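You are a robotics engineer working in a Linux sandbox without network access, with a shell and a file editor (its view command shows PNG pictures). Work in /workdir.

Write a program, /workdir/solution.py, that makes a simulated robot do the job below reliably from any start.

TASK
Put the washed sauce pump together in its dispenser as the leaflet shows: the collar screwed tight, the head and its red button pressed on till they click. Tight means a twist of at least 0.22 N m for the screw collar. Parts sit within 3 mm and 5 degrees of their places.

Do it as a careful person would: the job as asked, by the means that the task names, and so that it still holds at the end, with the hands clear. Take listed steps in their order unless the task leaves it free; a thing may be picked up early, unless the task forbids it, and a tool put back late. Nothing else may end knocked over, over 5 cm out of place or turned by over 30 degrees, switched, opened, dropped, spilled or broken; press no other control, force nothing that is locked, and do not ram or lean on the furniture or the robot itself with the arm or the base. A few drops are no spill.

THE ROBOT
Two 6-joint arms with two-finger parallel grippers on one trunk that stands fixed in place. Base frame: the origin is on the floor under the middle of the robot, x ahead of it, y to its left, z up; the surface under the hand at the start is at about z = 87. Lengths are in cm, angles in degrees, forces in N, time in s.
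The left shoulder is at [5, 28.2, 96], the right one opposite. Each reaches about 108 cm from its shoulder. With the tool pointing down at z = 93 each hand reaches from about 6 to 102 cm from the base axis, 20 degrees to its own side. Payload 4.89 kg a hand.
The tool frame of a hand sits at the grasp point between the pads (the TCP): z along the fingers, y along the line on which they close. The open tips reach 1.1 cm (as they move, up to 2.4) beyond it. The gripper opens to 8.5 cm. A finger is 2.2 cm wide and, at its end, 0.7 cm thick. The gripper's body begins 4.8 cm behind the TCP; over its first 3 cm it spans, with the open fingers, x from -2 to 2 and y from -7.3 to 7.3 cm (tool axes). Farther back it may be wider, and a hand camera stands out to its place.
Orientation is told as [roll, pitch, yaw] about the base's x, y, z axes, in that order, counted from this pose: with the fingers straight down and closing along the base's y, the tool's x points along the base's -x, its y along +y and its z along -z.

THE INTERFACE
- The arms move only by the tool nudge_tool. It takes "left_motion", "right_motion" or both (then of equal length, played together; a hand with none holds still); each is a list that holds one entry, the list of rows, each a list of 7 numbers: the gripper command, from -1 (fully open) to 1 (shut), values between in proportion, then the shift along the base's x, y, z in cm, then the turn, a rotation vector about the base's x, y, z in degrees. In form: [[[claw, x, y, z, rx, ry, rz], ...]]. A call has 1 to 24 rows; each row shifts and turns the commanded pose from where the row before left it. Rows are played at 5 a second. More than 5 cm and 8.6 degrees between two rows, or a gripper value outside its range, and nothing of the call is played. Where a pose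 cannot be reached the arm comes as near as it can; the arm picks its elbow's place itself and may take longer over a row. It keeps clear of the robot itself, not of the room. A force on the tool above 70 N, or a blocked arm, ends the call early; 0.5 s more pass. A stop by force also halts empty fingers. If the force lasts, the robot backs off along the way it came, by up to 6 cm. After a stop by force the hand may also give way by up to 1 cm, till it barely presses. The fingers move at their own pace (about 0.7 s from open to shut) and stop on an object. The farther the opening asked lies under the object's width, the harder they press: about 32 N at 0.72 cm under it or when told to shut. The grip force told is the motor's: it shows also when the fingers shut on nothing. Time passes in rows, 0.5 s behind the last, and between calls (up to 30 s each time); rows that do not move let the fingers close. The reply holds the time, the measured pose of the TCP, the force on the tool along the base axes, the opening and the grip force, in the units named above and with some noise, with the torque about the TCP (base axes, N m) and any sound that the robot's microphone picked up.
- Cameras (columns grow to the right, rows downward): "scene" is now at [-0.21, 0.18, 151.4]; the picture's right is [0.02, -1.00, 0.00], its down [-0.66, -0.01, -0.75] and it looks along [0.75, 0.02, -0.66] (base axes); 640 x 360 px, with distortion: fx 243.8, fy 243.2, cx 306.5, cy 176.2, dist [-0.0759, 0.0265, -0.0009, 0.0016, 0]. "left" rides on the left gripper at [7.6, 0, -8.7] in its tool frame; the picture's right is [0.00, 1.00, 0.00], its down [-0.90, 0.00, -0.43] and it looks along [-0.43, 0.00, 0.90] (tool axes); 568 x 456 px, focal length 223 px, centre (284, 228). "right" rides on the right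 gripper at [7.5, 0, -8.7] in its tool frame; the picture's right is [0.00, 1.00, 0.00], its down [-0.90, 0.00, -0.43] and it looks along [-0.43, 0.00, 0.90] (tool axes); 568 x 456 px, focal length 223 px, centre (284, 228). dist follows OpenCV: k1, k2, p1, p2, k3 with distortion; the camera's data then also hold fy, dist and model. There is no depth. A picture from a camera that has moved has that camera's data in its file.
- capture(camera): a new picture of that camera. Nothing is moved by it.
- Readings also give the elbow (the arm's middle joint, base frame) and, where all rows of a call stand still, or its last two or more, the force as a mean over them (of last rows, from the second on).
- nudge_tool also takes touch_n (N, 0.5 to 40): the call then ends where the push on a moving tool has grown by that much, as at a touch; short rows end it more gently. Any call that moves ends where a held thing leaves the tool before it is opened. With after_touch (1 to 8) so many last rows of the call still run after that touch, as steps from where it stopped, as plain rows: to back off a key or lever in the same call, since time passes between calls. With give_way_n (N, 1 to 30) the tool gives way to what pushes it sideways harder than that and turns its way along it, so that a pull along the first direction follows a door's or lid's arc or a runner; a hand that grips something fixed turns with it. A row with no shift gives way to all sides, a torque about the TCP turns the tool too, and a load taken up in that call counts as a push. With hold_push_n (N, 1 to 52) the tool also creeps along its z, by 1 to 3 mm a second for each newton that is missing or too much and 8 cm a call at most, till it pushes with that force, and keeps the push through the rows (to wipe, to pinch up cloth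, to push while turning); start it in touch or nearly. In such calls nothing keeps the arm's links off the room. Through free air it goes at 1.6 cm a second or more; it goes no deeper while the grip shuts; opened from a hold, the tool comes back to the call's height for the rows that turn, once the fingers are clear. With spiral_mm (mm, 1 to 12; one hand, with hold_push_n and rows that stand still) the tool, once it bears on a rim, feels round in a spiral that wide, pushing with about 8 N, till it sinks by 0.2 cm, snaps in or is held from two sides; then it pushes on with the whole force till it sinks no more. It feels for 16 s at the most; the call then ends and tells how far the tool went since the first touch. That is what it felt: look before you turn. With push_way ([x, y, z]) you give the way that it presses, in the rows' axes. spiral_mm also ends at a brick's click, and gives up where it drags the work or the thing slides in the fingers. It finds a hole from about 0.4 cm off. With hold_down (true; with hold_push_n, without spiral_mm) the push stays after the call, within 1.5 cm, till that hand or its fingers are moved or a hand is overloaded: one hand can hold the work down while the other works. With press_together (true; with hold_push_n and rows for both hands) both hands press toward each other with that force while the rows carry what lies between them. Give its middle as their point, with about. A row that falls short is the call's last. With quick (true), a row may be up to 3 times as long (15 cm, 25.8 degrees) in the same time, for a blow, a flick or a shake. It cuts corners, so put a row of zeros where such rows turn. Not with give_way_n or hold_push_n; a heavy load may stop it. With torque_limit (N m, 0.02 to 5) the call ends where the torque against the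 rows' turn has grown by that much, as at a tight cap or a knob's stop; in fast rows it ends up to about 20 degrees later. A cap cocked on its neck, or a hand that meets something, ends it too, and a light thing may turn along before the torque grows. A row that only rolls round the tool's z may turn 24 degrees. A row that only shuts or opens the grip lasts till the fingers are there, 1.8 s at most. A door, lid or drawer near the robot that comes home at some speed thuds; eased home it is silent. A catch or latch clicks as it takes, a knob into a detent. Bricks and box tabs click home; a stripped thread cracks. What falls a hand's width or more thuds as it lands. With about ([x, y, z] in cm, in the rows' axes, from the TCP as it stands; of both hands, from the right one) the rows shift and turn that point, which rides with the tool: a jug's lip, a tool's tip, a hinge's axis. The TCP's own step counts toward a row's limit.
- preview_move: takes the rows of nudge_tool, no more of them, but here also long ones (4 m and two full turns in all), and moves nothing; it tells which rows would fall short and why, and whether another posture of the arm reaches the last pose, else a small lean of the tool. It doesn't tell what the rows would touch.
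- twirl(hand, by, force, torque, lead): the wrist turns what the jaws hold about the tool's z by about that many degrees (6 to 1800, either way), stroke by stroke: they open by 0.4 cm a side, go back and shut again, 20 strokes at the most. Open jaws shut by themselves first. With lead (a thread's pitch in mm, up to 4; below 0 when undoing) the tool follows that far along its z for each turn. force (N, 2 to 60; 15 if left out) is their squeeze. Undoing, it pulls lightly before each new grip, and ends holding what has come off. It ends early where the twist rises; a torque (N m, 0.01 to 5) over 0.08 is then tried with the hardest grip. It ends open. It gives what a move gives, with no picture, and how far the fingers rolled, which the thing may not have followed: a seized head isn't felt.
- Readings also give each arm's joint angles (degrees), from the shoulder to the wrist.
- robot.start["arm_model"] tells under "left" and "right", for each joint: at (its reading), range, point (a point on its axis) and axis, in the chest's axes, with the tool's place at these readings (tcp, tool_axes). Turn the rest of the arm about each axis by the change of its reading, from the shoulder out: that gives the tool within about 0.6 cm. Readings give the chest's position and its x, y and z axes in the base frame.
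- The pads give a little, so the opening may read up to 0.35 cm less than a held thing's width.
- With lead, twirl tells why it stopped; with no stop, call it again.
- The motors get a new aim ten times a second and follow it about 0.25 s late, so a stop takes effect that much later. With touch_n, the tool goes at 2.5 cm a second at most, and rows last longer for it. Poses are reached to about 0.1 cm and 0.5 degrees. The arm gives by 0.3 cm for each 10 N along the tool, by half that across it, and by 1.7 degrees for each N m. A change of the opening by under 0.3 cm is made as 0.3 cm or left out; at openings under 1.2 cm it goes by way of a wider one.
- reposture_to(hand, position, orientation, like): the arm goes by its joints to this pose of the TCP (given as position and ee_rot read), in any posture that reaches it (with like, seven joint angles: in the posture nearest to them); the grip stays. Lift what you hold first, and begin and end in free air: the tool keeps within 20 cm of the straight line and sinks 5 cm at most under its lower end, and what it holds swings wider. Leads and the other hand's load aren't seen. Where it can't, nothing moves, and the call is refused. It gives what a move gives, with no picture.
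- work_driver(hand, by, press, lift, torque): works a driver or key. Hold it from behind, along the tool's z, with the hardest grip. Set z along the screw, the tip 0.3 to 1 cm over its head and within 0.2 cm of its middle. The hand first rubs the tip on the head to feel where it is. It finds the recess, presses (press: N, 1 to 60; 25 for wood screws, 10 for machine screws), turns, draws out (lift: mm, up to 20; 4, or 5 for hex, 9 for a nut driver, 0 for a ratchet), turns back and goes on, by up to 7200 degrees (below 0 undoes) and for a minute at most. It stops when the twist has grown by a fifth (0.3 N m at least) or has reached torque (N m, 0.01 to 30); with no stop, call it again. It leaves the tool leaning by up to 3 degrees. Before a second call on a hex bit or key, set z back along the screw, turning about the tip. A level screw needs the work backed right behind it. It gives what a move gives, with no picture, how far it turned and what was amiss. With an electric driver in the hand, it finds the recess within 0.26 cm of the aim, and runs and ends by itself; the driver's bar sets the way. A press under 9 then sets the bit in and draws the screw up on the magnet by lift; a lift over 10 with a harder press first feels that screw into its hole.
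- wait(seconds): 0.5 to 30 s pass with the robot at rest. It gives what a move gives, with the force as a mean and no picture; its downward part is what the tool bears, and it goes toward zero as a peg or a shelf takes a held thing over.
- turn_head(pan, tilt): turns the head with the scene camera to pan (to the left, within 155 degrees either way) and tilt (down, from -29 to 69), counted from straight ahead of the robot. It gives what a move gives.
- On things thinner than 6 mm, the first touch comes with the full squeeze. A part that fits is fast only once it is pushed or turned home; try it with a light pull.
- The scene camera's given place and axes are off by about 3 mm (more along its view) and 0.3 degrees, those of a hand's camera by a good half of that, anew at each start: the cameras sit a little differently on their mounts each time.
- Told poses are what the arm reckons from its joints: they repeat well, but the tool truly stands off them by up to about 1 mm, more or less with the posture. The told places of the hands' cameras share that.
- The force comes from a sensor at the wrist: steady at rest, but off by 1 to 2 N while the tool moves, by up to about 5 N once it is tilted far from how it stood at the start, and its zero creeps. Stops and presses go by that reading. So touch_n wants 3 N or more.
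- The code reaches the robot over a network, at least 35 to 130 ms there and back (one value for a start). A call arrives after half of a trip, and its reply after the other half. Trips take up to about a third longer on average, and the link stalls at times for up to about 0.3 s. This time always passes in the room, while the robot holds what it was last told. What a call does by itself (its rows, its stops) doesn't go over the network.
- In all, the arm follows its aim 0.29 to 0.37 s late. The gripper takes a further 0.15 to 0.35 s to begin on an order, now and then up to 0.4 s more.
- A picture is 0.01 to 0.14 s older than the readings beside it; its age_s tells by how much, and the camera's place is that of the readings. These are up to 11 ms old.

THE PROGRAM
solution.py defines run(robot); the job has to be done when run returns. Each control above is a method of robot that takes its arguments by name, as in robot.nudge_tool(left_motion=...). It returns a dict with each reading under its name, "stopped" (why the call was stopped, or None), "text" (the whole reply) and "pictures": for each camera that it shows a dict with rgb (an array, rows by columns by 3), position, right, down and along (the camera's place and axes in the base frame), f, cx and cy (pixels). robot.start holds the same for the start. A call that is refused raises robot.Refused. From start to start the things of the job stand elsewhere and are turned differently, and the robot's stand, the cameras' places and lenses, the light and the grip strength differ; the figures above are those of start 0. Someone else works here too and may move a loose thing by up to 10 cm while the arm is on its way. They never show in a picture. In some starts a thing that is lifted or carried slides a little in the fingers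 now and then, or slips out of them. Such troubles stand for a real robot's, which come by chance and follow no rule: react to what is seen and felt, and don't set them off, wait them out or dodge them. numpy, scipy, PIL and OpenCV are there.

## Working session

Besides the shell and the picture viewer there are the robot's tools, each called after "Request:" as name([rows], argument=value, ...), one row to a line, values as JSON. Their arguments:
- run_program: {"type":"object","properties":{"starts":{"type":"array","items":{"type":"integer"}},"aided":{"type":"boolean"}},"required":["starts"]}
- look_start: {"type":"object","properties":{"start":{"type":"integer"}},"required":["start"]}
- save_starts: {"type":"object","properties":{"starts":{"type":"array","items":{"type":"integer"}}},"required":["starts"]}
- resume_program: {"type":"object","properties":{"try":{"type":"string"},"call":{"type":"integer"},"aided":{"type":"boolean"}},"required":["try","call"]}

Start 0 reads:
time_s: 0.0
left_position: [49.95, 25.45, 118.42]
left_ee_rot: [0.0, 0.0, 0.0]
left_contact_force: [0.0, 0.0, 0.0]
left_torque: [0.0, 0.0, 0.0]
left_gripper_width: 8.52
left_gripper_force: 0.0
left_joint angles: [4.0, -5.3, 0.0, 89.0, 83.7, 90.0, 4.0]
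left_elbow: [2.0, 41.61, 138.29]
right_position: [55.11, -26.62, 114.76]
right_ee_rot: [0.0, 0.0, 0.0]
right_contact_force: [0.0, 0.0, 0.0]
right_torque: [0.0, 0.0, 0.0]
right_gripper_width: 8.52
right_gripper_force: 0.0
right_joint angles: [2.3, 0.7, 0.0, 88.7, 89.4, 90.0, 2.3]
right_elbow: [6.4, -41.3, 138.49]
chest position: [-0.01, 0.01, 96.0]
chest axes: [[1.0, -0.0004, 0.0], [0.0004, 1.0, 0.0], [0.0, 0.0, 1.0]]
head pan, tilt: [1.2, 41.5]
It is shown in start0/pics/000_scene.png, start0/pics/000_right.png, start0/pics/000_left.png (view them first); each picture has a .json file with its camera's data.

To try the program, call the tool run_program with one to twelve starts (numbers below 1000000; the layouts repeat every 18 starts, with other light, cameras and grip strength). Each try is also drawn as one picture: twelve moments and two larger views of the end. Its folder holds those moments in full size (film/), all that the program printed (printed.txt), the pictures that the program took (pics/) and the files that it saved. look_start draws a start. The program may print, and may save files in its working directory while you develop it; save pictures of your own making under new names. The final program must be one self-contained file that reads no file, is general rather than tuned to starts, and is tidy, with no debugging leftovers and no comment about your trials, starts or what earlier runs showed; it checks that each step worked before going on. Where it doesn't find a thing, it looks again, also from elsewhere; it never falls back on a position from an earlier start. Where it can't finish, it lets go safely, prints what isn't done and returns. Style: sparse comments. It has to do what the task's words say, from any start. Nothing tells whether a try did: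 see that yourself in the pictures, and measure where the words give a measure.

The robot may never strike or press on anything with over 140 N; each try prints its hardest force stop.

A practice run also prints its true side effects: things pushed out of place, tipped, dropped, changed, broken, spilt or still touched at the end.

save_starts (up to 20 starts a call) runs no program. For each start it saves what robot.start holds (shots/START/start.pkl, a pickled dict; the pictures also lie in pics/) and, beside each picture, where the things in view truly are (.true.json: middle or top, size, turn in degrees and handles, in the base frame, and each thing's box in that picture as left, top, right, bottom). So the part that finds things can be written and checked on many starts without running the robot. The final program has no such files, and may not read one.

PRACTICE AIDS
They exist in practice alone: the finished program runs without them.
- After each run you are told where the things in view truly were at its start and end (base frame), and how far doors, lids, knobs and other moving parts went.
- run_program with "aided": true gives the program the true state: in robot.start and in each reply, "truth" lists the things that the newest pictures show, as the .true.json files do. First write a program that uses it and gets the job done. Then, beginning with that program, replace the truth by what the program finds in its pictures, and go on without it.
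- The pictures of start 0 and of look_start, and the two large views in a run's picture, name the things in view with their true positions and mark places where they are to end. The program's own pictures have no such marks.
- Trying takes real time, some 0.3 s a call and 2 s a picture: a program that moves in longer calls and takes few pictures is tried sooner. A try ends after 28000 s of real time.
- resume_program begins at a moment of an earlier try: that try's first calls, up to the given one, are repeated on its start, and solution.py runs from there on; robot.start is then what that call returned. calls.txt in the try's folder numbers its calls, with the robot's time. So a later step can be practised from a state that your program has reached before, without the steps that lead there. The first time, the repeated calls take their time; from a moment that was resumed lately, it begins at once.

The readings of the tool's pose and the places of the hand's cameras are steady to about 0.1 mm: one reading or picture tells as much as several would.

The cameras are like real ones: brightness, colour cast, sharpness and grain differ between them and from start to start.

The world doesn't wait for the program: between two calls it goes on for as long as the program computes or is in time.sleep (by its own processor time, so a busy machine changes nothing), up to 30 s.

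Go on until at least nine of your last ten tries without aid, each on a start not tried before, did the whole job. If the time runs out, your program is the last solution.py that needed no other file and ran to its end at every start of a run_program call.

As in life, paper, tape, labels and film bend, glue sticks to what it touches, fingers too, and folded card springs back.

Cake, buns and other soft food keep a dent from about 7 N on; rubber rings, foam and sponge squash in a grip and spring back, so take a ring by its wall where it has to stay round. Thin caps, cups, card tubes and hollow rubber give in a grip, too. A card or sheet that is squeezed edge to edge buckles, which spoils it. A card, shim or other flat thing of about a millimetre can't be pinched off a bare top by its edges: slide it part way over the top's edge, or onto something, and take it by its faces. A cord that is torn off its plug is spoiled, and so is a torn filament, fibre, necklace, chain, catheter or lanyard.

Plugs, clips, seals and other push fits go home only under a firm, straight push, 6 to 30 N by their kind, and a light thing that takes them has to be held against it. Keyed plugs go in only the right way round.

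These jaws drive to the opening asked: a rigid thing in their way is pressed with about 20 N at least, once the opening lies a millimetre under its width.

```bash
cd /workdir; ls -laR . | head -50; cat start0/pics/*.json; nproc; free -g; python3 -c "import cv2, numpy, scipy; print(cv2.__version__, numpy.__version__, scipy.__version__)"; pip list 2>/dev/null
```

```text
.:
total 16
drwxr-xr-x  4 agent agent 4096 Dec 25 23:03 .
drwxr-xr-x 22 root  root  4096 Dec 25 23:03 ..
drwxr-xr-x  2 agent agent 4096 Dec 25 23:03 pics
drwxr-xr-x  3 agent agent 4096 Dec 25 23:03 start0

./pics:
total 8
drwxr-xr-x 2 agent agent 4096 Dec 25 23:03 .
drwxr-xr-x 4 agent agent 4096 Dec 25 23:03 ..

./start0:
total 12
drwxr-xr-x 3 agent agent 4096 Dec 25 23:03 .
drwxr-xr-x 4 agent agent 4096 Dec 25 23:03 ..
drwxr-xr-x 2 agent agent 4096 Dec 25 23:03 pics

./start0/pics:
total 936
drwxr-xr-x 2 agent agent   4096 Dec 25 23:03 .
drwxr-xr-x 3 agent agent   4096 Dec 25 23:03 ..
-rw-r--r-- 1 agent agent    193 Jan  1  1970 000_left.json
-rw-r--r-- 1 agent agent 286733 Jan  1  1970 000_left.png
-rw-r--r-- 1 agent agent    196 Jan  1  1970 000_right.json
-rw-r--r-- 1 agent agent 319800 Jan  1  1970 000_right.png
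-rw-r--r-- 1 agent agent    272 Jan  1  1970 000_scene.json
-rw-r--r-- 1 agent agent 321315 Jan  1  1970 000_scene.png
{"position": [42.43, 25.41, 127.21], "right": [0.0002, 1.0, -0.0018], "down": [0.9032, 0.0007, 0.4292], "along": [0.4292, -0.0016, -0.9032], "f": 223.0, "cx": 284.0, "cy": 228.0, "age_s": 0.03}{"position": [47.66, -26.58, 123.38], "right": [-0.0001, 1.0, -0.0013], "down": [0.9027, 0.0006, 0.4301], "along": [0.4301, -0.0011, -0.9027], "f": 223.0, "cx": 284.0, "cy": 228.0, "age_s": 0.049}{"position": [-0.21, 0.18, 151.4], "right": [0.0212, -0.9998, 0.0], "down": [-0.6631, -0.014, -0.7484], "along": [0.7482, 0.0158, -0.6632], "f": 243.8, "cx": 306.5, "cy": 176.2, "fy": 243.2, "dist": [-0.0759, 0.0265, -0.0009, 0.0016, 0], "model": "radial", "age_s": 0.048}2
               total        used        free      shared  buff/cache   available
Mem:               3           0           3           0           0           3
Swap:              0           0           0
4.12.0 2.3.5 1.16.1
```

View /workdir/start0/pics/000_scene.png

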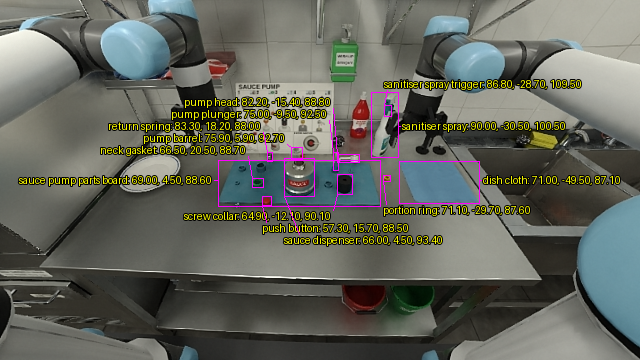

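View /workdir/start0/pics/000_right.png

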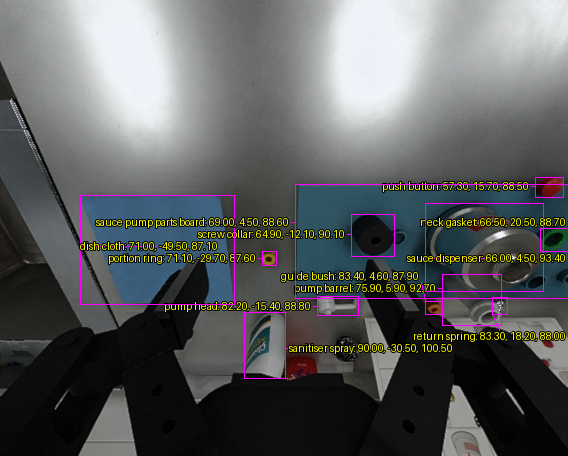

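View /workdir/start0/pics/000_left.png

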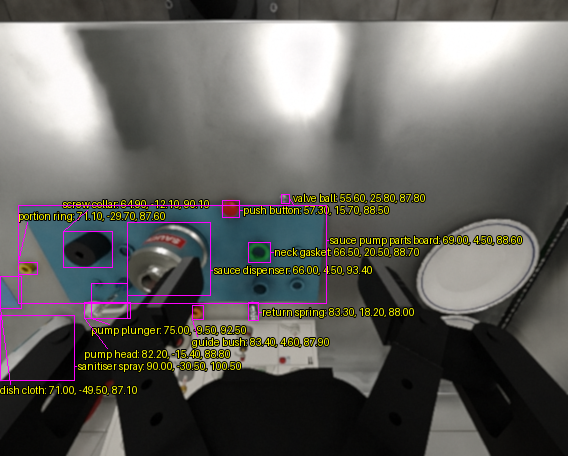

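Request:
save_starts(starts=[0,1,2,3,4,5,6,7,8,9,10,11,12,13,14,15,16,17])

```text
shots/0: start.pkl, pics/000_scene.true.json, pics/000_right.true.json, pics/000_left.true.json
shots/1: start.pkl, pics/000_scene.true.json, pics/000_right.true.json, pics/000_left.true.json
shots/2: start.pkl, pics/000_scene.true.json, pics/000_right.true.json, pics/000_left.true.json
shots/3: start.pkl, pics/000_scene.true.json, pics/000_right.true.json, pics/000_left.true.json
shots/4: start.pkl, pics/000_scene.true.json, pics/000_right.true.json, pics/000_left.true.json
shots/5: start.pkl, pics/000_scene.true.json, pics/000_right.true.json, pics/000_left.true.json
shots/6: start.pkl, pics/000_scene.true.json, pics/000_right.true.json, pics/000_left.true.json
shots/7: start.pkl, pics/000_scene.true.json, pics/000_right.true.json, pics/000_left.true.json
shots/8: start.pkl, pics/000_scene.true.json, pics/000_right.true.json, pics/000_left.true.json
shots/9: start.pkl, pics/000_scene.true.json, pics/000_right.true.json, pics/000_left.true.json
shots/10: start.pkl, pics/000_scene.true.json, pics/000_right.true.json, pics/000_left.true.json
shots/11: start.pkl, pics/000_scene.true.json, pics/000_right.true.json, pics/000_left.true.json
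shots/12: start.pkl, pics/000_scene.true.json, pics/000_right.true.json, pics/000_left.true.json
shots/13: start.pkl, pics/000_scene.true.json, pics/000_right.true.json, pics/000_left.true.json
shots/14: start.pkl, pics/000_scene.true.json, pics/000_right.true.json, pics/000_left.true.json
shots/15: start.pkl, pics/000_scene.true.json, pics/000_right.true.json, pics/000_left.true.json
shots/16: start.pkl, pics/000_scene.true.json, pics/000_right.true.json, pics/000_left.true.json
shots/17: start.pkl, pics/000_scene.true.json, pics/000_right.true.json, pics/000_left.true.json
```

Request:
look_start(start=1)

```text
time_s: 0.0
left_position: [45.23, 14.16, 121.09]
left_ee_rot: [0.0, 0.0, 0.0]
left_contact_force: [0.0, 0.0, 0.0]
left_torque: [0.0, 0.0, 0.0]
left_gripper_width: 8.53
left_gripper_force: 0.0
left_joint angles: [19.2, -3.2, 0.0, 83.2, 79.9, 90.0, 19.1]
left_elbow: [3.5, 42.11, 138.41]
right_position: [56.41, -35.67, 114.34]
right_ee_rot: [0.0, 0.0, 0.0]
right_contact_force: [0.0, 0.0, 0.0]
right_torque: [0.0, 0.0, 0.0]
right_gripper_width: 8.53
right_gripper_force: 0.0
right_joint angles: [-8.1, -0.2, 0.0, 90.2, 89.9, 90.0, -8.1]
right_elbow: [5.92, -41.3, 138.48]
chest position: [-0.0, -0.01, 96.01]
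chest axes: [[1.0, 0.0, 0.0], [0.0, 1.0, 0.0], [0.0, 0.0, 1.0]]
head pan, tilt: [0.3, 46.5]
pictures: runs/002_start1/pics/000_scene.png, runs/002_start1/pics/000_right.png, runs/002_start1/pics/000_left.png
```

```bash
cd /workdir; cat shots/0/pics/000_scene.true.json; echo; cat shots/0/pics/000_left.true.json; echo; python3 -c "
import pickle
s=pickle.load(open('shots/0/start.pkl','rb'))
for k,v in s.items():
    if k=='pictures':
        for c,p in v.items(): print(c,{a:(b if a!='rgb' else b.shape) for a,b in p.items()})
    else: print(k,':',v)
"
```

```text
{"time_s": 0.0, "things": [{"name": "neck gasket", "centre": [66.5, 20.5, 88.7], "size": [4.4, 4.4, 0.8], "yaw": -90.0, "tilt": 0, "foot_top_z": [88.3, 89.1], "box": [252, 178, 263, 187]}, {"name": "pump barrel", "centre": [75.9, 5.9, 92.7], "size": [4.4, 4.4, 9.8], "yaw": 170.0, "tilt": 0, "foot_top_z": [87.8, 97.6], "box": [291, 147, 302, 159]}, {"name": "valve ball", "centre": [55.6, 25.8, 87.8], "size": [1.6, 1.6, 1.6], "yaw": 91.0, "tilt": 0, "foot_top_z": [87.0, 88.6]}, {"name": "return spring", "centre": [83.3, 18.2, 88.0], "size": [2.1, 2.1, 4.5], "yaw": 93.0, "tilt": 90, "foot_top_z": [86.6, 89.5], "box": [267, 152, 272, 161]}, {"name": "pump plunger", "centre": [75.0, -9.5, 92.5], "size": [2.1, 2.1, 9.4], "yaw": -90.0, "tilt": 0, "foot_top_z": [87.8, 97.2], "box": [333, 152, 338, 170]}, {"name": "guide bush", "centre": [83.4, 4.6, 87.9], "size": [3.2, 3.2, 1.8], "yaw": 83.0, "tilt": 0, "foot_top_z": [87.0, 88.8]}, {"name": "portion ring", "centre": [71.1, -29.7, 87.6], "size": [2.5, 2.5, 1.2], "yaw": -162.0, "tilt": 0, "foot_top_z": [87.0, 88.2], "box": [383, 175, 390, 181]}, {"name": "screw collar", "centre": [64.9, -12.1, 90.1], "size": [5.5, 5.5, 4.5], "yaw": 171.0, "tilt": 0, "foot_top_z": [87.8,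 92.3], "box": [337, 174, 352, 194]}, {"name": "pump head", "centre": [82.2, -15.4, 88.8], "size": [8.7, 3.4, 3.1], "yaw": 86.0, "tilt": 29, "foot_top_z": [86.1, 91.5], "box": [337, 154, 359, 162]}, {"name": "push button", "centre": [57.3, 15.7, 88.5], "size": [3.0, 3.0, 1.4], "yaw": -125.0, "tilt": 0, "foot_top_z": [87.8, 89.1], "box": [262, 196, 271, 205]}, {"name": "sanitiser spray trigger", "centre": [86.8, -28.7, 109.5], "handles": [[86.2, -28.4, 109.0]], "moves": "turns", "axis": [-0.5, -0.87, 0.0], "pivot": [87.2, -28.9, 111.8], "now": -0.0, "shut_open": [0.0, 20.0], "box": [384, 105, 391, 116]}, {"name": "sauce dispenser", "centre": [66.0, 4.5, 93.4], "size": [11.6, 11.6, 11.2], "yaw": -90.0, "tilt": 0, "foot_top_z": [87.8, 99.0], "box": [284, 158, 314, 196]}, {"name": "dish cloth", "centre": [71.0, -49.5, 87.1], "corners": [[59.1, -61.4, 87.2], [82.9, -61.4, 87.1], [82.9, -37.6, 87.3], [59.1, -37.7, 87.4]], "top_z": 87.4, "own_corners": [[59.1, -37.7, 87.4], [59.1, -61.4, 87.2], [82.9, -61.4, 87.1], [82.9, -37.6, 87.3]], "lies_open": 1.0, "box": [399, 161, 479, 203]}, {"name": "sanitiser spray", "centre": [90.0, -30.5, 100.5], "size": [11.1, 5.8, 27.0], "yaw": -30.0, "tilt": 0, "foot_top_z": [87.0, 114.0], "box": [371, 92, 398, 157]}, {"name": "sauce pump parts board", "centre": [69.0, 4.5, 88.6], "size": [58.0, 24.0, 3.2], "yaw": -90.0, "tilt": 0, "foot_top_z": [87.0, 90.2], "box": [218, 160, 380, 206]}]}
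{"time_s": 0.0, "things": [{"name": "neck gasket", "centre": [66.5, 20.5, 88.7], "size": [4.4, 4.4, 0.8], "yaw": -90.0, "tilt": 0, "foot_top_z": [88.3, 89.1], "box": [248, 242, 270, 262]}, {"name": "pump barrel", "centre": [75.9, 5.9, 92.7], "size": [4.4, 4.4, 9.8], "yaw": 170.0, "tilt": 0, "foot_top_z": [87.8, 97.6]}, {"name": "valve ball", "centre": [55.6, 25.8, 87.8], "size": [1.6, 1.6, 1.6], "yaw": 91.0, "tilt": 0, "foot_top_z": [87.0, 88.6], "box": [281, 194, 289, 203]}, {"name": "return spring", "centre": [83.3, 18.2, 88.0], "size": [2.1, 2.1, 4.5], "yaw": 93.0, "tilt": 90, "foot_top_z": [86.6, 89.5], "box": [248, 302, 258, 320]}, {"name": "pump plunger", "centre": [75.0, -9.5, 92.5], "size": [2.1, 2.1, 9.4], "yaw": -90.0, "tilt": 0, "foot_top_z": [87.8, 97.2], "box": [91, 283, 127, 318]}, {"name": "guide bush", "centre": [83.4, 4.6, 87.9], "size": [3.2, 3.2, 1.8], "yaw": 83.0, "tilt": 0, "foot_top_z": [87.0, 88.8], "box": [192, 305, 203, 319]}, {"name": "portion ring", "centre": [71.1, -29.7, 87.6], "size": [2.5, 2.5, 1.2], "yaw": -162.0, "tilt": 0, "foot_top_z": [87.0, 88.2], "box": [18, 262, 37, 274]}, {"name": "screw collar", "centre": [64.9, -12.1, 90.1], "size": [5.5, 5.5, 4.5], "yaw": 171.0, "tilt": 0, "foot_top_z": [87.8, 92.3], "box": [63, 231, 112, 267]}, {"name": "pump head", "centre": [82.2, -15.4, 88.8], "size": [8.7, 3.4, 3.1], "yaw": 86.0, "tilt": 29, "foot_top_z": [86.1, 91.5], "box": [84, 302, 130, 318]}, {"name": "push button", "centre": [57.3, 15.7, 88.5], "size": [3.0, 3.0, 1.4], "yaw": -125.0, "tilt": 0, "foot_top_z": [87.8, 89.1], "box": [222, 200, 239, 217]}, {"name": "sanitiser spray trigger", "centre": [86.8, -28.7, 109.5], "handles": [[86.2, -28.4, 109.0]], "moves": "turns", "axis": [-0.5, -0.87, 0.0], "pivot": [87.2, -28.9, 111.8], "now":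 -0.0, "shut_open": [0.0, 20.0]}, {"name": "sauce dispenser", "centre": [66.0, 4.5, 93.4], "size": [11.6, 11.6, 11.2], "yaw": -90.0, "tilt": 0, "foot_top_z": [87.8, 99.0], "box": [127, 222, 210, 295]}, {"name": "dish cloth", "centre": [71.0, -49.5, 87.1], "corners": [[59.1, -61.4, 87.2], [82.9, -61.4, 87.1], [82.9, -37.6, 87.3], [59.1, -37.7, 87.4]], "top_z": 87.4, "own_corners": [[59.1, -37.7, 87.4], [59.1, -61.4, 87.2], [82.9, -61.4, 87.1], [82.9, -37.6, 87.3]], "lies_open": 1.0, "box": [0, 276, 21, 308]}, {"name": "sanitiser spray", "centre": [90.0, -30.5, 100.5], "size": [11.1, 5.8, 27.0], "yaw": -30.0, "tilt": 0, "foot_top_z": [87.0, 114.0], "box": [0, 315, 74, 380]}, {"name": "sauce pump parts board", "centre": [69.0, 4.5, 88.6], "size": [58.0, 24.0, 3.2], "yaw": -90.0, "tilt": 0, "foot_top_z": [87.0, 90.2], "box": [18, 205, 326, 303]}]}
stopped : None
text : time_s: 0.0
left_position: [49.95, 25.45, 118.42]
left_ee_rot: [0.0, 0.0, 0.0]
left_contact_force: [0.0, 0.0, 0.0]
left_torque: [0.0, 0.0, 0.0]
left_gripper_width: 8.52
left_gripper_force: 0.0
left_joint angles: [4.0, -5.3, 0.0, 89.0, 83.7, 90.0, 4.0]
left_elbow: [2.0, 41.61, 138.29]
right_position: [55.11, -26.62, 114.76]
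right_ee_rot: [0.0, 0.0, 0.0]
right_contact_force: [0.0, 0.0, 0.0]
right_torque: [0.0, 0.0, 0.0]
right_gripper_width: 8.52
right_gripper_force: 0.0
right_joint angles: [2.3, 0.7, 0.0, 88.7, 89.4, 90.0, 2.3]
right_elbow: [6.4, -41.3, 138.49]
chest position: [-0.01, 0.01, 96.0]
chest axes: [[1.0, -0.0004, 0.0], [0.0004, 1.0, 0.0], [0.0, 0.0, 1.0]]
head pan, tilt: [1.2, 41.5]
time_s : 0.0
left_position : [49.95, 25.45, 118.42]
left_ee_rot : [0.0, 0.0, 0.0]
left_contact_force : [0.0, 0.0, 0.0]
left_torque : [0.0, 0.0, 0.0]
left_gripper_width : 8.52
left_gripper_force : 0.0
left_joint angles : [4.0, -5.3, 0.0, 89.0, 83.7, 90.0, 4.0]
left_elbow : [2.0, 41.61, 138.29]
right_position : [55.11, -26.62, 114.76]
right_ee_rot : [0.0, 0.0, 0.0]
right_contact_force : [0.0, 0.0, 0.0]
right_torque : [0.0, 0.0, 0.0]
right_gripper_width : 8.52
right_gripper_force : 0.0
right_joint angles : [2.3, 0.7, 0.0, 88.7, 89.4, 90.0, 2.3]
right_elbow : [6.4, -41.3, 138.49]
chest position : [-0.01, 0.01, 96.0]
chest axes : [[1.0, -0.0004, 0.0], [0.0004, 1.0, 0.0], [0.0, 0.0, 1.0]]
head pan, tilt : [1.2, 41.5]
scene {'position': array([ -0.21,   0.18, 151.4 ]), 'right': array([ 0.0212, -0.9998,  0.    ]), 'down': array([-0.6631, -0.014 , -0.7484]), 'along': array([ 0.7482,  0.0158, -0.6632]), 'f': 243.8, 'cx': 306.5, 'cy': 176.2, 'fy': 243.2, 'dist': array([-0.0759,  0.0265, -0.0009,  0.0016,  0.    ]), 'model': 'radial', 'age_s': 0.048, 'rgb': (360, 640, 3)}
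right {'position': array([ 47.66, -26.58, 123.38]), 'right': array([-1.0e-04,  1.0e+00, -1.3e-03]), 'down': array([9.027e-01, 6.000e-04, 4.301e-01]), 'along': array([ 0.4301, -0.0011, -0.9027]), 'f': 223.0, 'cx': 284.0, 'cy': 228.0, 'age_s': 0.049, 'rgb': (456, 568, 3)}
left {'position': array([ 42.43,  25.41, 127.21]), 'right': array([ 2.0e-04,  1.0e+00, -1.8e-03]), 'down': array([9.032e-01, 7.000e-04, 4.292e-01]), 'along': array([ 0.4292, -0.0016, -0.9032]), 'f': 223.0, 'cx': 284.0, 'cy': 228.0, 'age_s': 0.03, 'rgb': (456, 568, 3)}
arm_model : {'left': {'at': [4.05, -5.33, 0.0, 89.01, 83.66, 89.99, 4.03], 'range': [[-170.0, 170.0], [-95.0, 112.0], [0.0, 0.0], [2.0, 164.0], [-66.0, 273.0], [-170.0, 170.0], [-175.0, 175.0]], 'point': [[6.0, 42.0, 0.0], [5.03, 28.23, 0.0], [5.03, 28.23, 0.0], [2.01, 41.58, 42.32], [40.88, 38.83, 46.63], [39.98, 26.16, 46.63], [49.95, 25.45, 36.63]], 'axis': [[0.0, 0.0, -1.0], [0.0706, 0.9975, 0.0], [0.0, 0.0, 0.0], [0.0706, 0.9975, 0.0], [-0.0706, -0.9975, 0.0], [0.9975, -0.0706, -0.0004], [0.0004, 0.0001, 1.0]], 'slides': [False, False, False, False, False, False, False], 'tcp': [49.95, 25.45, 22.42], 'tool_axes': [[-1.0, 0.0004, 0.0004], [0.0004, 1.0, -0.0001], [-0.0004, -0.0001, -1.0]]}, 'right': {'at': [2.3, 0.65, 0.0, 88.7, 89.4, 89.98, 2.32], 'range': [[-170.0, 170.0], [-95.0, 112.0], [0.0, 0.0], [2.0, 164.0], [-66.0, 273.0], [-170.0, 170.0], [-175.0, 175.0]], 'point': [[6.0, -42.0, 0.0], [5.45, -28.21, 0.0], [5.45, -28.21, 0.0], [6.45, -41.28, 42.5], [45.62, -39.71, 42.94], [45.11, -27.02, 42.94], [55.11, -26.61, 32.95]], 'axis': [[0.0, 0.0, 1.0], [-0.0402, 0.9992, 0.0], [0.0, 0.0, 0.0], [-0.0402, 0.9992, 0.0], [0.0402, -0.9992, 0.0], [-0.9992, -0.0402, -0.0008], [0.0008, 0.0003, -1.0]], 'slides': [False, False, False, False, False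, False, False], 'tcp': [55.12, -26.61, 18.74], 'tool_axes': [[-1.0, 0.0003, -0.0008], [0.0003, 1.0, 0.0003], [0.0008, 0.0003, -1.0]]}}
```

View /workdir/runs/002_start1/pics/000_scene.png

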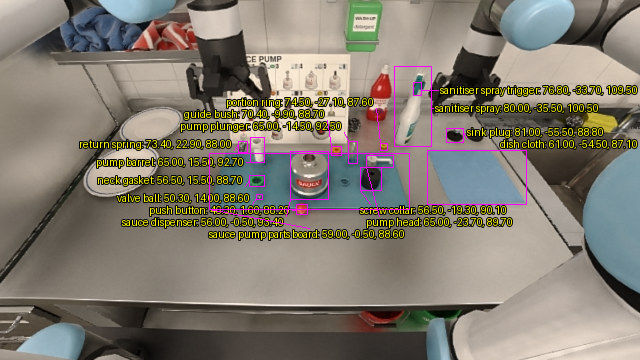

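```bash
cd /workdir; cat > tab.py <<'E'
import json,glob,pickle
for s in range(18):
    T={}
    for f in glob.glob(f'shots/{s}/pics/*.true.json'):
        for t in json.load(open(f))['things']: T[t['name']]=t
    st=pickle.load(open(f'shots/{s}/start.pkl','rb'))
    print('start',s, st['left_position'],st['right_position'],st['head pan, tilt'],st['chest position'])
    for n in sorted(T):
        t=T[n]
        if 'trigger' in n: continue
        print('   %-24s'%n,t['centre'],t.get('size'),t.get('yaw'),t.get('tilt'),t.get('foot_top_z'))
E
python3 tab.py | head -170
```

```text
start 0 [49.95, 25.45, 118.42] [55.11, -26.62, 114.76] [1.2, 41.5] [-0.01, 0.01, 96.0]
   dish cloth               [71.0, -49.5, 87.1] None None None None
   guide bush               [83.4, 4.6, 87.9] [3.2, 3.2, 1.8] 83.0 0 [87.0, 88.8]
   neck gasket              [66.5, 20.5, 88.7] [4.4, 4.4, 0.8] -90.0 0 [88.3, 89.1]
   portion ring             [71.1, -29.7, 87.6] [2.5, 2.5, 1.2] -162.0 0 [87.0, 88.2]
   pump barrel              [75.9, 5.9, 92.7] [4.4, 4.4, 9.8] 170.0 0 [87.8, 97.6]
   pump head                [82.2, -15.4, 88.8] [8.7, 3.4, 3.1] 86.0 29 [86.1, 91.5]
   pump plunger             [75.0, -9.5, 92.5] [2.1, 2.1, 9.4] -90.0 0 [87.8, 97.2]
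   push button              [57.3, 15.7, 88.5] [3.0, 3.0, 1.4] -125.0 0 [87.8, 89.1]
   return spring            [83.3, 18.2, 88.0] [2.1, 2.1, 4.5] 93.0 90 [86.6, 89.5]
   sanitiser spray          [90.0, -30.5, 100.5] [11.1, 5.8, 27.0] -30.0 0 [87.0, 114.0]
   sauce dispenser          [66.0, 4.5, 93.4] [11.6, 11.6, 11.2] -90.0 0 [87.8, 99.0]
   sauce pump parts board   [69.0, 4.5, 88.6] [58.0, 24.0, 3.2] -90.0 0 [87.0, 90.2]
   screw collar             [64.9, -12.1, 90.1] [5.5, 5.5, 4.5] 171.0 0 [87.8, 92.3]
   valve ball               [55.6, 25.8, 87.8] [1.6, 1.6, 1.6] 91.0 0 [87.0, 88.6]
start 1 [45.23, 14.16, 121.09] [56.41, -35.67, 114.34] [0.3, 46.5] [-0.0, -0.01, 96.01]
   dish cloth               [61.0, -54.5, 87.1] None None None None
   guide bush               [70.4, -9.9, 88.7] [3.2, 3.2, 1.8] -169.0 0 [87.8, 89.6]
   neck gasket              [56.5, 15.5, 88.7] [4.4, 4.4, 0.8] -90.0 0 [88.3, 89.1]
   portion ring             [74.5, -27.1, 87.6] [2.5, 2.5, 1.2] -102.0 0 [87.0, 88.2]
   pump barrel              [65.0, 15.5, 92.7] [4.4, 4.4, 9.8] -90.0 0 [87.8, 97.6]
   pump head                [65.0, -23.7, 89.7] [8.7, 3.4, 3.1] -90.0 0 [88.2, 91.3]
   pump plunger             [65.0, -14.5, 92.5] [2.1, 2.1, 9.4] -90.0 0 [87.8, 97.2]
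   push button              [46.3, 1.6, 88.2] [3.0, 3.0, 1.4] 103.0 25 [86.8, 89.6]
   return spring            [73.4, 22.9, 88.0] [2.1, 2.1, 4.5] 90.0 90 [86.8, 89.3]
   sanitiser spray          [80.0, -35.5, 100.5] [11.1, 5.8, 27.0] -30.0 0 [87.0, 114.0]
   sauce dispenser          [56.0, -0.5, 93.4] [11.6, 11.6, 11.2] -90.0 0 [87.8, 99.0]
   sauce pump parts board   [59.0, -0.5, 88.6] [58.0, 24.0, 3.2] -90.0 0 [87.0, 90.2]
   screw collar             [56.5, -19.3, 90.1] [5.5, 5.5, 4.5] -90.0 0 [87.8, 92.3]
   sink plug                [81.0, -55.5, 88.8] [6.0, 6.0, 3.6] -180.0 0 [87.0, 90.6]
   valve ball               [50.3, 14.0, 88.6] [1.6, 1.6, 1.6] -154.0 0 [87.8, 89.4]
start 2 [54.35, 13.82, 115.05] [46.68, -31.03, 124.31] [-4.9, 44.7] [-0.01, -0.01, 95.99]
   guide bush               [68.5, -13.3, 88.7] [3.2, 3.2, 1.8] 129.0 0 [87.8, 89.6]
   neck gasket              [56.5, 5.5, 88.7] [4.4, 4.4, 0.8] -90.0 0 [88.3, 89.1]
   portion ring             [72.4, -37.0, 87.6] [2.5, 2.5, 1.2] 149.0 0 [87.0, 88.2]
   pump barrel              [65.0, 5.5, 92.7] [4.4, 4.4, 9.8] -90.0 0 [87.8, 97.6]
   pump head                [65.0, -33.7, 89.7] [8.7, 3.4, 3.1] -90.0 0 [88.2, 91.3]
   pump plunger             [65.0, -24.5, 92.5] [2.1, 2.1, 9.4] -90.0 0 [87.8, 97.2]
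   push button              [71.5, 0.3, 88.3] [3.0, 3.0, 1.4] -21.0 28 [86.8, 89.8]
   return spring            [51.8, 14.0, 90.0] [2.1, 2.1, 4.5] -130.0 0 [87.8, 92.3]
   sauce dispenser          [56.0, -10.5, 93.4] [11.6, 11.6, 11.2] -90.0 0 [87.8, 99.0]
   sauce pump leaflet       [86.4, 0.9, 100.3] [42.0, 19.3, 26.5] -94.0 0 [87.0, 113.5]
   sauce pump parts board   [59.0, -10.5, 88.6] [58.0, 24.0, 3.2] -90.0 0 [87.0, 90.2]
   screw collar             [58.1, -27.6, 90.1] [5.5, 5.5, 4.5] -13.0 0 [87.8, 92.3]
   striped glass cloth      [86.6, 29.8, 120.9] None None None None
   valve ball               [69.7, 15.5, 88.6] [1.6, 1.6, 1.6] -134.0 0 [87.8, 89.4]
start 3 [53.08, 18.04, 116.69] [49.85, -25.61, 120.94] [1.8, 44.6] [0.01, 0.01, 96.03]
   guide bush               [73.4, -17.5, 87.9] [3.2, 3.2, 1.8] 66.0 0 [87.0, 88.8]
   neck gasket              [56.5, 15.5, 88.7] [4.4, 4.4, 0.8] -90.0 0 [88.3, 89.1]
   portion ring             [68.4, -33.7, 87.6] [2.5, 2.5, 1.2] -86.0 0 [87.0, 88.2]
   pump barrel              [64.1, 12.4, 92.7] [4.4, 4.4, 9.8] -35.0 0 [87.8, 97.6]
   pump head                [57.8, -22.4, 89.3] [8.7, 3.4, 3.1] 89.0 0 [87.8, 90.9]
   pump plunger             [65.0, -14.5, 92.5] [2.1, 2.1, 9.4] -90.0 0 [87.8, 97.2]
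   push button              [50.5, 9.5, 88.5] [3.0, 3.0, 1.4] -90.0 0 [87.8, 89.1]
   return spring            [61.2, 23.6, 90.0] [2.1, 2.1, 4.5] 113.0 0 [87.8, 92.3]
   sanitiser spray          [80.0, -35.5, 100.5] [11.1, 5.8, 27.0] -30.0 0 [87.0, 114.0]
   sauce dispenser          [56.0, -0.5, 93.4] [11.6, 11.6, 11.2] -90.0 0 [87.8, 99.0]
   sauce pump leaflet       [87.2, 8.2, 100.3] [42.0, 19.3, 26.5] -92.0 0 [87.0, 113.5]
   sauce pump parts board   [59.0, -0.5, 88.6] [58.0, 24.0, 3.2] -90.0 0 [87.0, 90.2]
   screw collar             [56.6, -12.0, 90.1] [5.5, 5.5, 4.5] 116.0 0 [87.8, 92.3]
   striped glass cloth      [86.6, 39.8, 120.9] None None None None
   valve ball               [48.4, 28.1, 88.6] [1.6, 1.6, 1.6] 116.0 0 [87.8, 89.4]
start 4 [44.72, 15.55, 124.11] [47.06, -30.46, 117.82] [-7.0, 46.2] [0.01, 0.0, 96.0]
   dish cloth               [61.0, -54.5, 87.1] None None None None
   guide bush               [67.5, 0.9, 88.7] [3.2, 3.2, 1.8] -171.0 0 [87.8, 89.6]
   neck gasket              [56.5, 15.5, 88.7] [4.4, 4.4, 0.8] -90.0 0 [88.3, 89.1]
   portion ring             [61.8, -33.5, 87.6] [2.5, 2.5, 1.2] -119.0 0 [87.0, 88.2]
   pump barrel              [65.0, 15.5, 92.7] [4.4, 4.4, 9.8] -90.0 0 [87.8, 97.6]
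   pump head                [52.5, -20.7, 89.3] [8.7, 3.4, 3.1] -40.0 0 [87.8, 90.9]
   pump plunger             [65.0, -14.5, 92.5] [2.1, 2.1, 9.4] -90.0 0 [87.8, 97.2]
   push button              [46.4, -4.6, 88.3] [3.0, 3.0, 1.4] 179.0 26 [87.0, 89.5]
   return spring            [69.1, 23.7, 90.0] [2.1, 2.1, 4.5] 105.0 0 [87.8, 92.3]
   sanitiser spray          [80.0, -35.5, 100.5] [11.1, 5.8, 27.0] -30.0 0 [87.0, 114.0]
   sauce dispenser          [56.0, -0.5, 93.4] [11.6, 11.6, 11.2] -90.0 0 [87.8, 99.0]
   sauce pump parts board   [59.0, -0.5, 88.6] [58.0, 24.0, 3.2] -90.0 0 [87.0, 90.2]
   screw collar             [70.0, -8.8, 90.1] [5.5, 5.5, 4.5] 13.0 0 [87.8, 92.3]
   valve ball               [61.8, 23.4, 88.6] [1.6, 1.6, 1.6] 90.0 0 [87.8, 89.4]
start 5 [46.16, 11.07, 116.37] [47.04, -30.57, 121.9] [-9.6, 41.6] [0.02, -0.01, 95.99]
   guide bush               [89.9, -7.6, 87.9] [3.2, 3.2, 1.8] -78.0 180 [87.0, 88.8]
   neck gasket              [71.5, 5.5, 88.7] [4.4, 4.4, 0.8] -90.0 0 [88.3, 89.1]
   portion ring             [66.4, -34.9, 88.4] [2.5, 2.5, 1.2] -177.0 0 [87.8, 89.0]
   pump barrel              [77.7, 2.9, 92.7] [4.4, 4.4, 9.8] -99.0 0 [87.8, 97.6]
   pump head                [80.0, -33.7, 89.7] [8.7, 3.4, 3.1] -90.0 0 [88.2, 91.3]
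   pump plunger             [80.0, -24.5, 92.5] [2.1, 2.1, 9.4] -90.0 0 [87.8, 97.2]
   push button              [62.6, -0.9, 88.5] [3.0, 3.0, 1.4] -119.0 0 [87.8, 89.1]
   return spring            [59.7, 5.8, 88.0] [2.1, 2.1, 4.5] -90.0 90 [86.6, 89.5]
   sauce dispenser          [71.0, -10.5, 93.4] [11.6, 11.6, 11.2] -90.0 0 [87.8, 99.0]
   screw collar             [68.4, -28.6, 90.1] [5.5, 5.5, 4.5] 82.0 0 [87.8, 92.3]
   valve ball               [63.3, 14.5, 88.6] [1.6, 1.6, 1.6] -42.0 0 [87.8, 89.4]
start 6 [50.83, 23.58, 115.76] [50.89, -23.45, 120.71] [-2.0, 42.6] [0.01, 0.01, 95.99]
   guide bush               [82.1, -10.6, 88.3] [3.2, 3.2, 1.8] 98.0 52 [86.2, 90.4]
   neck gasket              [66.5, 20.5, 88.7] [4.4, 4.4, 0.8] -90.0 0 [88.3, 89.1]
   portion ring             [57.7, -25.2, 88.1] [2.5, 2.5, 1.2] 108.0 29 [86.8, 89.4]
   pump barrel              [75.0, 20.5, 92.7] [4.4, 4.4, 9.8] -90.0 0 [87.8, 97.6]
   pump head                [57.9, -14.0, 89.3] [8.7, 3.4, 3.1] 165.0 0 [87.8, 90.9]
   pump plunger             [75.0, -9.5, 92.5] [2.1, 2.1, 9.4] -90.0 0 [87.8, 97.2]
   push button              [60.5, 14.5, 88.5] [3.0, 3.0, 1.4] -90.0 0 [87.8, 89.1]
   return spring            [69.2, 29.2, 90.0] [2.1, 2.1, 4.5] 93.0 0 [87.8, 92.3]
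   sauce dispenser          [66.0, 4.5, 93.4] [11.6, 11.6, 11.2] -90.0 0 [87.8, 99.0]
   sauce pump parts board   [69.0, 4.5, 88.6] [58.0, 24.0, 3.2] -90.0 0 [87.0, 90.2]
   screw collar             [77.0, 9.3, 90.1] [5.5, 5.5, 4.5] -97.0 0 [87.8, 92.3]
   valve ball               [81.9, 23.6, 87.8] [1.6, 1.6, 1.6] -90.0 0 [87.0, 88.6]
start 7 [46.54, 8.91, 116.45] [49.86, -40.57, 116.5] [-9.0, 45.4] [0.01, -0.0, 96.01]
   dish cloth               [61.0, -64.5, 87.1] None None None None
   guide bush               [69.5, -5.1, 88.7] [3.2, 3.2, 1.8] -18.0 0 [87.8, 89.6]
   neck gasket              [56.5, 5.5, 88.7] [4.4, 4.4, 0.8] -90.0 0 [88.3, 89.1]
   portion ring             [71.5, -36.5, 88.2] [2.5, 2.5, 1.2] 13.0 36 [86.9, 89.6]
   pump barrel              [63.2, 2.8, 92.7] [4.4, 4.4, 9.8] 105.0 0 [87.8, 97.6]
   pump head                [49.4, -22.7, 89.3] [8.7, 3.4, 3.1] 103.0 0 [87.8, 90.9]
   pump plunger             [65.0, -24.5, 92.5] [2.1, 2.1, 9.4] -90.0 0 [87.8, 97.2]
   push button              [46.5, -5.2, 88.3] [3.0, 3.0, 1.4] 62.0 28 [86.7, 89.8]
   return spring            [48.9, 2.5, 90.0] [2.1, 2.1, 4.5] -112.0 0 [87.8, 92.3]
   sanitiser spray          [80.0, -45.5, 100.5] [11.1, 5.8, 27.0] -30.0 0 [87.0, 114.0]
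   sauce dispenser          [56.0, -10.5, 93.4] [11.6, 11.6, 11.2] -90.0 0 [87.8, 99.0]
   sauce pump parts board   [59.0, -10.5, 88.6] [58.0, 24.0, 3.2] -90.0 0 [87.0, 90.2]
   screw collar             [74.8, -29.2, 89.3] [5.5, 5.5, 4.5] -168.0 0 [87.0, 91.5]
   valve ball               [57.4, 16.6, 88.6] [1.6, 1.6, 1.6] -31.0 0 [87.8, 89.4]
start 8 [37.82, 8.7, 123.73] [48.77, -27.59, 115.61] [-4.6, 46.7] [0.01, -0.0, 95.99]
   dish cloth               [61.0, -54.5, 87.1] None None None None
   guide bush               [70.5, -20.2, 88.7] [3.2, 3.2, 1.8] 75.0 0 [87.8, 89.6]
   neck gasket              [56.5, 15.5, 88.7] [4.4, 4.4, 0.8] -90.0 0 [88.3, 89.1]
   portion ring             [67.9, -33.6, 87.6] [2.5, 2.5, 1.2] -86.0 0 [87.0, 88.2]
   pump barrel              [65.8, 8.4, 92.7] [4.4, 4.4, 9.8] -79.0 0 [87.8, 97.6]
   pump head                [53.3, -18.0, 89.3] [8.7, 3.4, 3.1] -22.0 0 [87.8, 90.9]
   pump plunger             [65.0, -14.5, 92.5] [2.1, 2.1, 9.4] -90.0 0 [87.8, 97.2]
   push button              [46.2, -2.1, 88.2] [3.0, 3.0, 1.4] 156.0 23 [86.8, 89.6]
   return spring            [68.7, 13.6, 90.0] [2.1, 2.1, 4.5] 174.0 0 [87.8, 92.3]
   sanitiser spray          [80.0, -35.5, 100.5] [11.1, 5.8, 27.0] -30.0 0 [87.0, 114.0]
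   sauce dispenser          [56.0, -0.5, 93.4] [11.6, 11.6, 11.2] -90.0 0 [87.8, 99.0]
   sauce pump parts board   [59.0, -0.5, 88.6] [58.0, 24.0, 3.2] -90.0 0 [87.0, 90.2]
   screw collar             [70.4, -9.8, 90.1] [5.5, 5.5, 4.5] 86.0 0 [87.8, 92.3]
   valve ball               [69.3, 21.1, 88.6] [1.6, 1.6, 1.6] 14.0 0 [87.8, 89.4]
start 9 [54.7, 27.2, 116.76] [43.89, -18.04, 123.29] [-6.1, 43.0] [-0.0, -0.02, 96.01]
   guide bush               [69.8, 2.0, 88.7] [3.2, 3.2, 1.8] -91.0 0 [87.8, 89.6]
   neck gasket              [56.5, 20.5, 88.7] [4.4, 4.4, 0.8] -90.0 0 [88.3, 89.1]
   portion ring             [62.5, -29.2, 87.6] [2.5, 2.5, 1.2] -136.0 0 [87.0, 88.2]
   pump barrel              [65.0, 20.5, 92.7] [4.4, 4.4, 9.8] -90.0 0 [87.8, 97.6]
   pump head                [47.9, -10.9, 89.3] [8.7, 3.4, 3.1] 84.0 0 [87.8, 90.9]
   pump plunger             [65.0, -9.5, 92.5] [2.1, 2.1, 9.4] -90.0 0 [87.8, 97.2]
   push button              [48.9, 17.1, 88.5] [3.0, 3.0, 1.4] 158.0 0 [87.8, 89.1]
   return spring            [69.7, 17.8, 90.0] [2.1, 2.1, 4.5] 6.0 0 [87.8, 92.3]
   sauce dispenser          [56.0, 4.5, 93.4] [11.6, 11.6, 11.2] -90.0 0 [87.8, 99.0]
   sauce pump leaflet       [84.5, 14.7, 100.3] [42.0, 19.3, 26.5] -87.0 0 [87.0, 113.5]
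   sauce pump parts board   [59.0, 4.5, 88.6] [58.0, 24.0, 3.2] -90.0 0 [87.0, 90.2]
   screw collar             [58.2, -16.1, 90.1] [5.5, 5.5, 4.5] -161.0 0 [87.8, 92.3]
   striped glass cloth      [86.6, 44.8, 120.9] None None None None
   valve ball               [61.0, 29.7, 88.6] [1.6, 1.6, 1.6] -9.0 0 [87.8, 89.4]
start 10 [37.59, 9.62, 124.82] [53.53, -41.81, 118.59] [-6.3, 40.6] [0.0, 0.01, 96.0]
   dish cloth               [71.0, -64.5, 87.1] None None None None
   guide bush               [76.7, -2.9, 88.7] [3.2, 3.2, 1.8] 59.0 0 [87.8, 89.6]
   neck gasket              [66.5, 5.5, 88.7] [4.4, 4.4, 0.8] -90.0 0 [88.3, 89.1]
   portion ring             [66.5, -36.7, 88.4] [2.5, 2.5, 1.2] -90.0 0 [87.8, 89.0]
   pump barrel              [75.0, 5.5, 92.7] [4.4, 4.4, 9.8] -90.0 0 [87.8, 97.6]
   pump head                [79.3, -34.5, 89.3] [8.7, 3.4, 3.1] -35.0 0 [87.8, 90.9]
   pump plunger             [75.0, -24.5, 92.5] [2.1, 2.1, 9.4] -90.0 0 [87.8, 97.2]
   push button              [60.5, -0.5, 88.5] [3.0, 3.0, 1.4] -90.0 0 [87.8, 89.1]
   return spring            [61.7, 7.6, 90.0] [2.1, 2.1, 4.5] 170.0 0 [87.8, 92.3]
   sanitiser spray          [90.0, -45.5, 100.5] [11.1, 5.8, 27.0] -30.0 0 [87.0, 114.0]
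   sauce dispenser          [66.0, -10.5, 93.4] [11.6, 11.6, 11.2] -90.0 0 [87.8, 99.0]
   screw collar             [77.8, -11.1, 90.1] [5.5, 5.5, 4.5] -129.0 0 [87.8, 92.3]
   valve ball               [68.2, 11.6, 88.6] [1.6, 1.6, 1.6] 104.0 0 [87.8, 89.4]
start 11 [44.73, 15.75, 124.61] [57.4, -28.87, 117.54] [0.8, 43.7] [0.01, -0.01, 95.99]
   detergent pump head      [97.5, -17.5, 134.3] None None None None
   dish cloth               [66.0, -54.5, 87.1] None None None None
   guide bush               [79.6, -17.1, 87.9] [3.2, 3.2, 1.8] 10.0 0 [87.0, 88.8]
   neck gasket              [61.5, 15.5, 88.7] [4.4, 4.4, 0.8] -90.0 0 [88.3, 89.1]
   portion ring             [70.6, -34.0, 87.6] [2.5, 2.5, 1.2] -32.0 0 [87.0, 88.2]
   pump barrel              [68.3, 12.5, 92.7] [4.4, 4.4, 9.8] -32.0 0 [87.8, 97.6]
   pump head                [74.9, -23.2, 89.2] [8.7, 3.4, 3.1] -4.0 6 [87.2, 91.3]
   pump plunger             [70.0, -14.5, 92.5] [2.1, 2.1, 9.4] -90.0 0 [87.8, 97.2]
```

```bash
cd /workdir; mkdir -p v; python3 -c "
import pickle,numpy as np,cv2
ims=[]
for s in range(18):
    st=pickle.load(open(f'shots/{s}/start.pkl','rb'))
    im=st['pictures']['scene']['rgb'][:,:,::-1].copy()
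    cv2.putText(im,str(s),(10,30),0,1,(0,255,255),2)
    ims.append(im)
for k in range(2):
    cv2.imwrite(f'v/sc{k}.png',np.vstack([np.hstack(ims[k*9+i*3:k*9+i*3+3]) for i in range(3)]))
"
```

```text
(no output)
```

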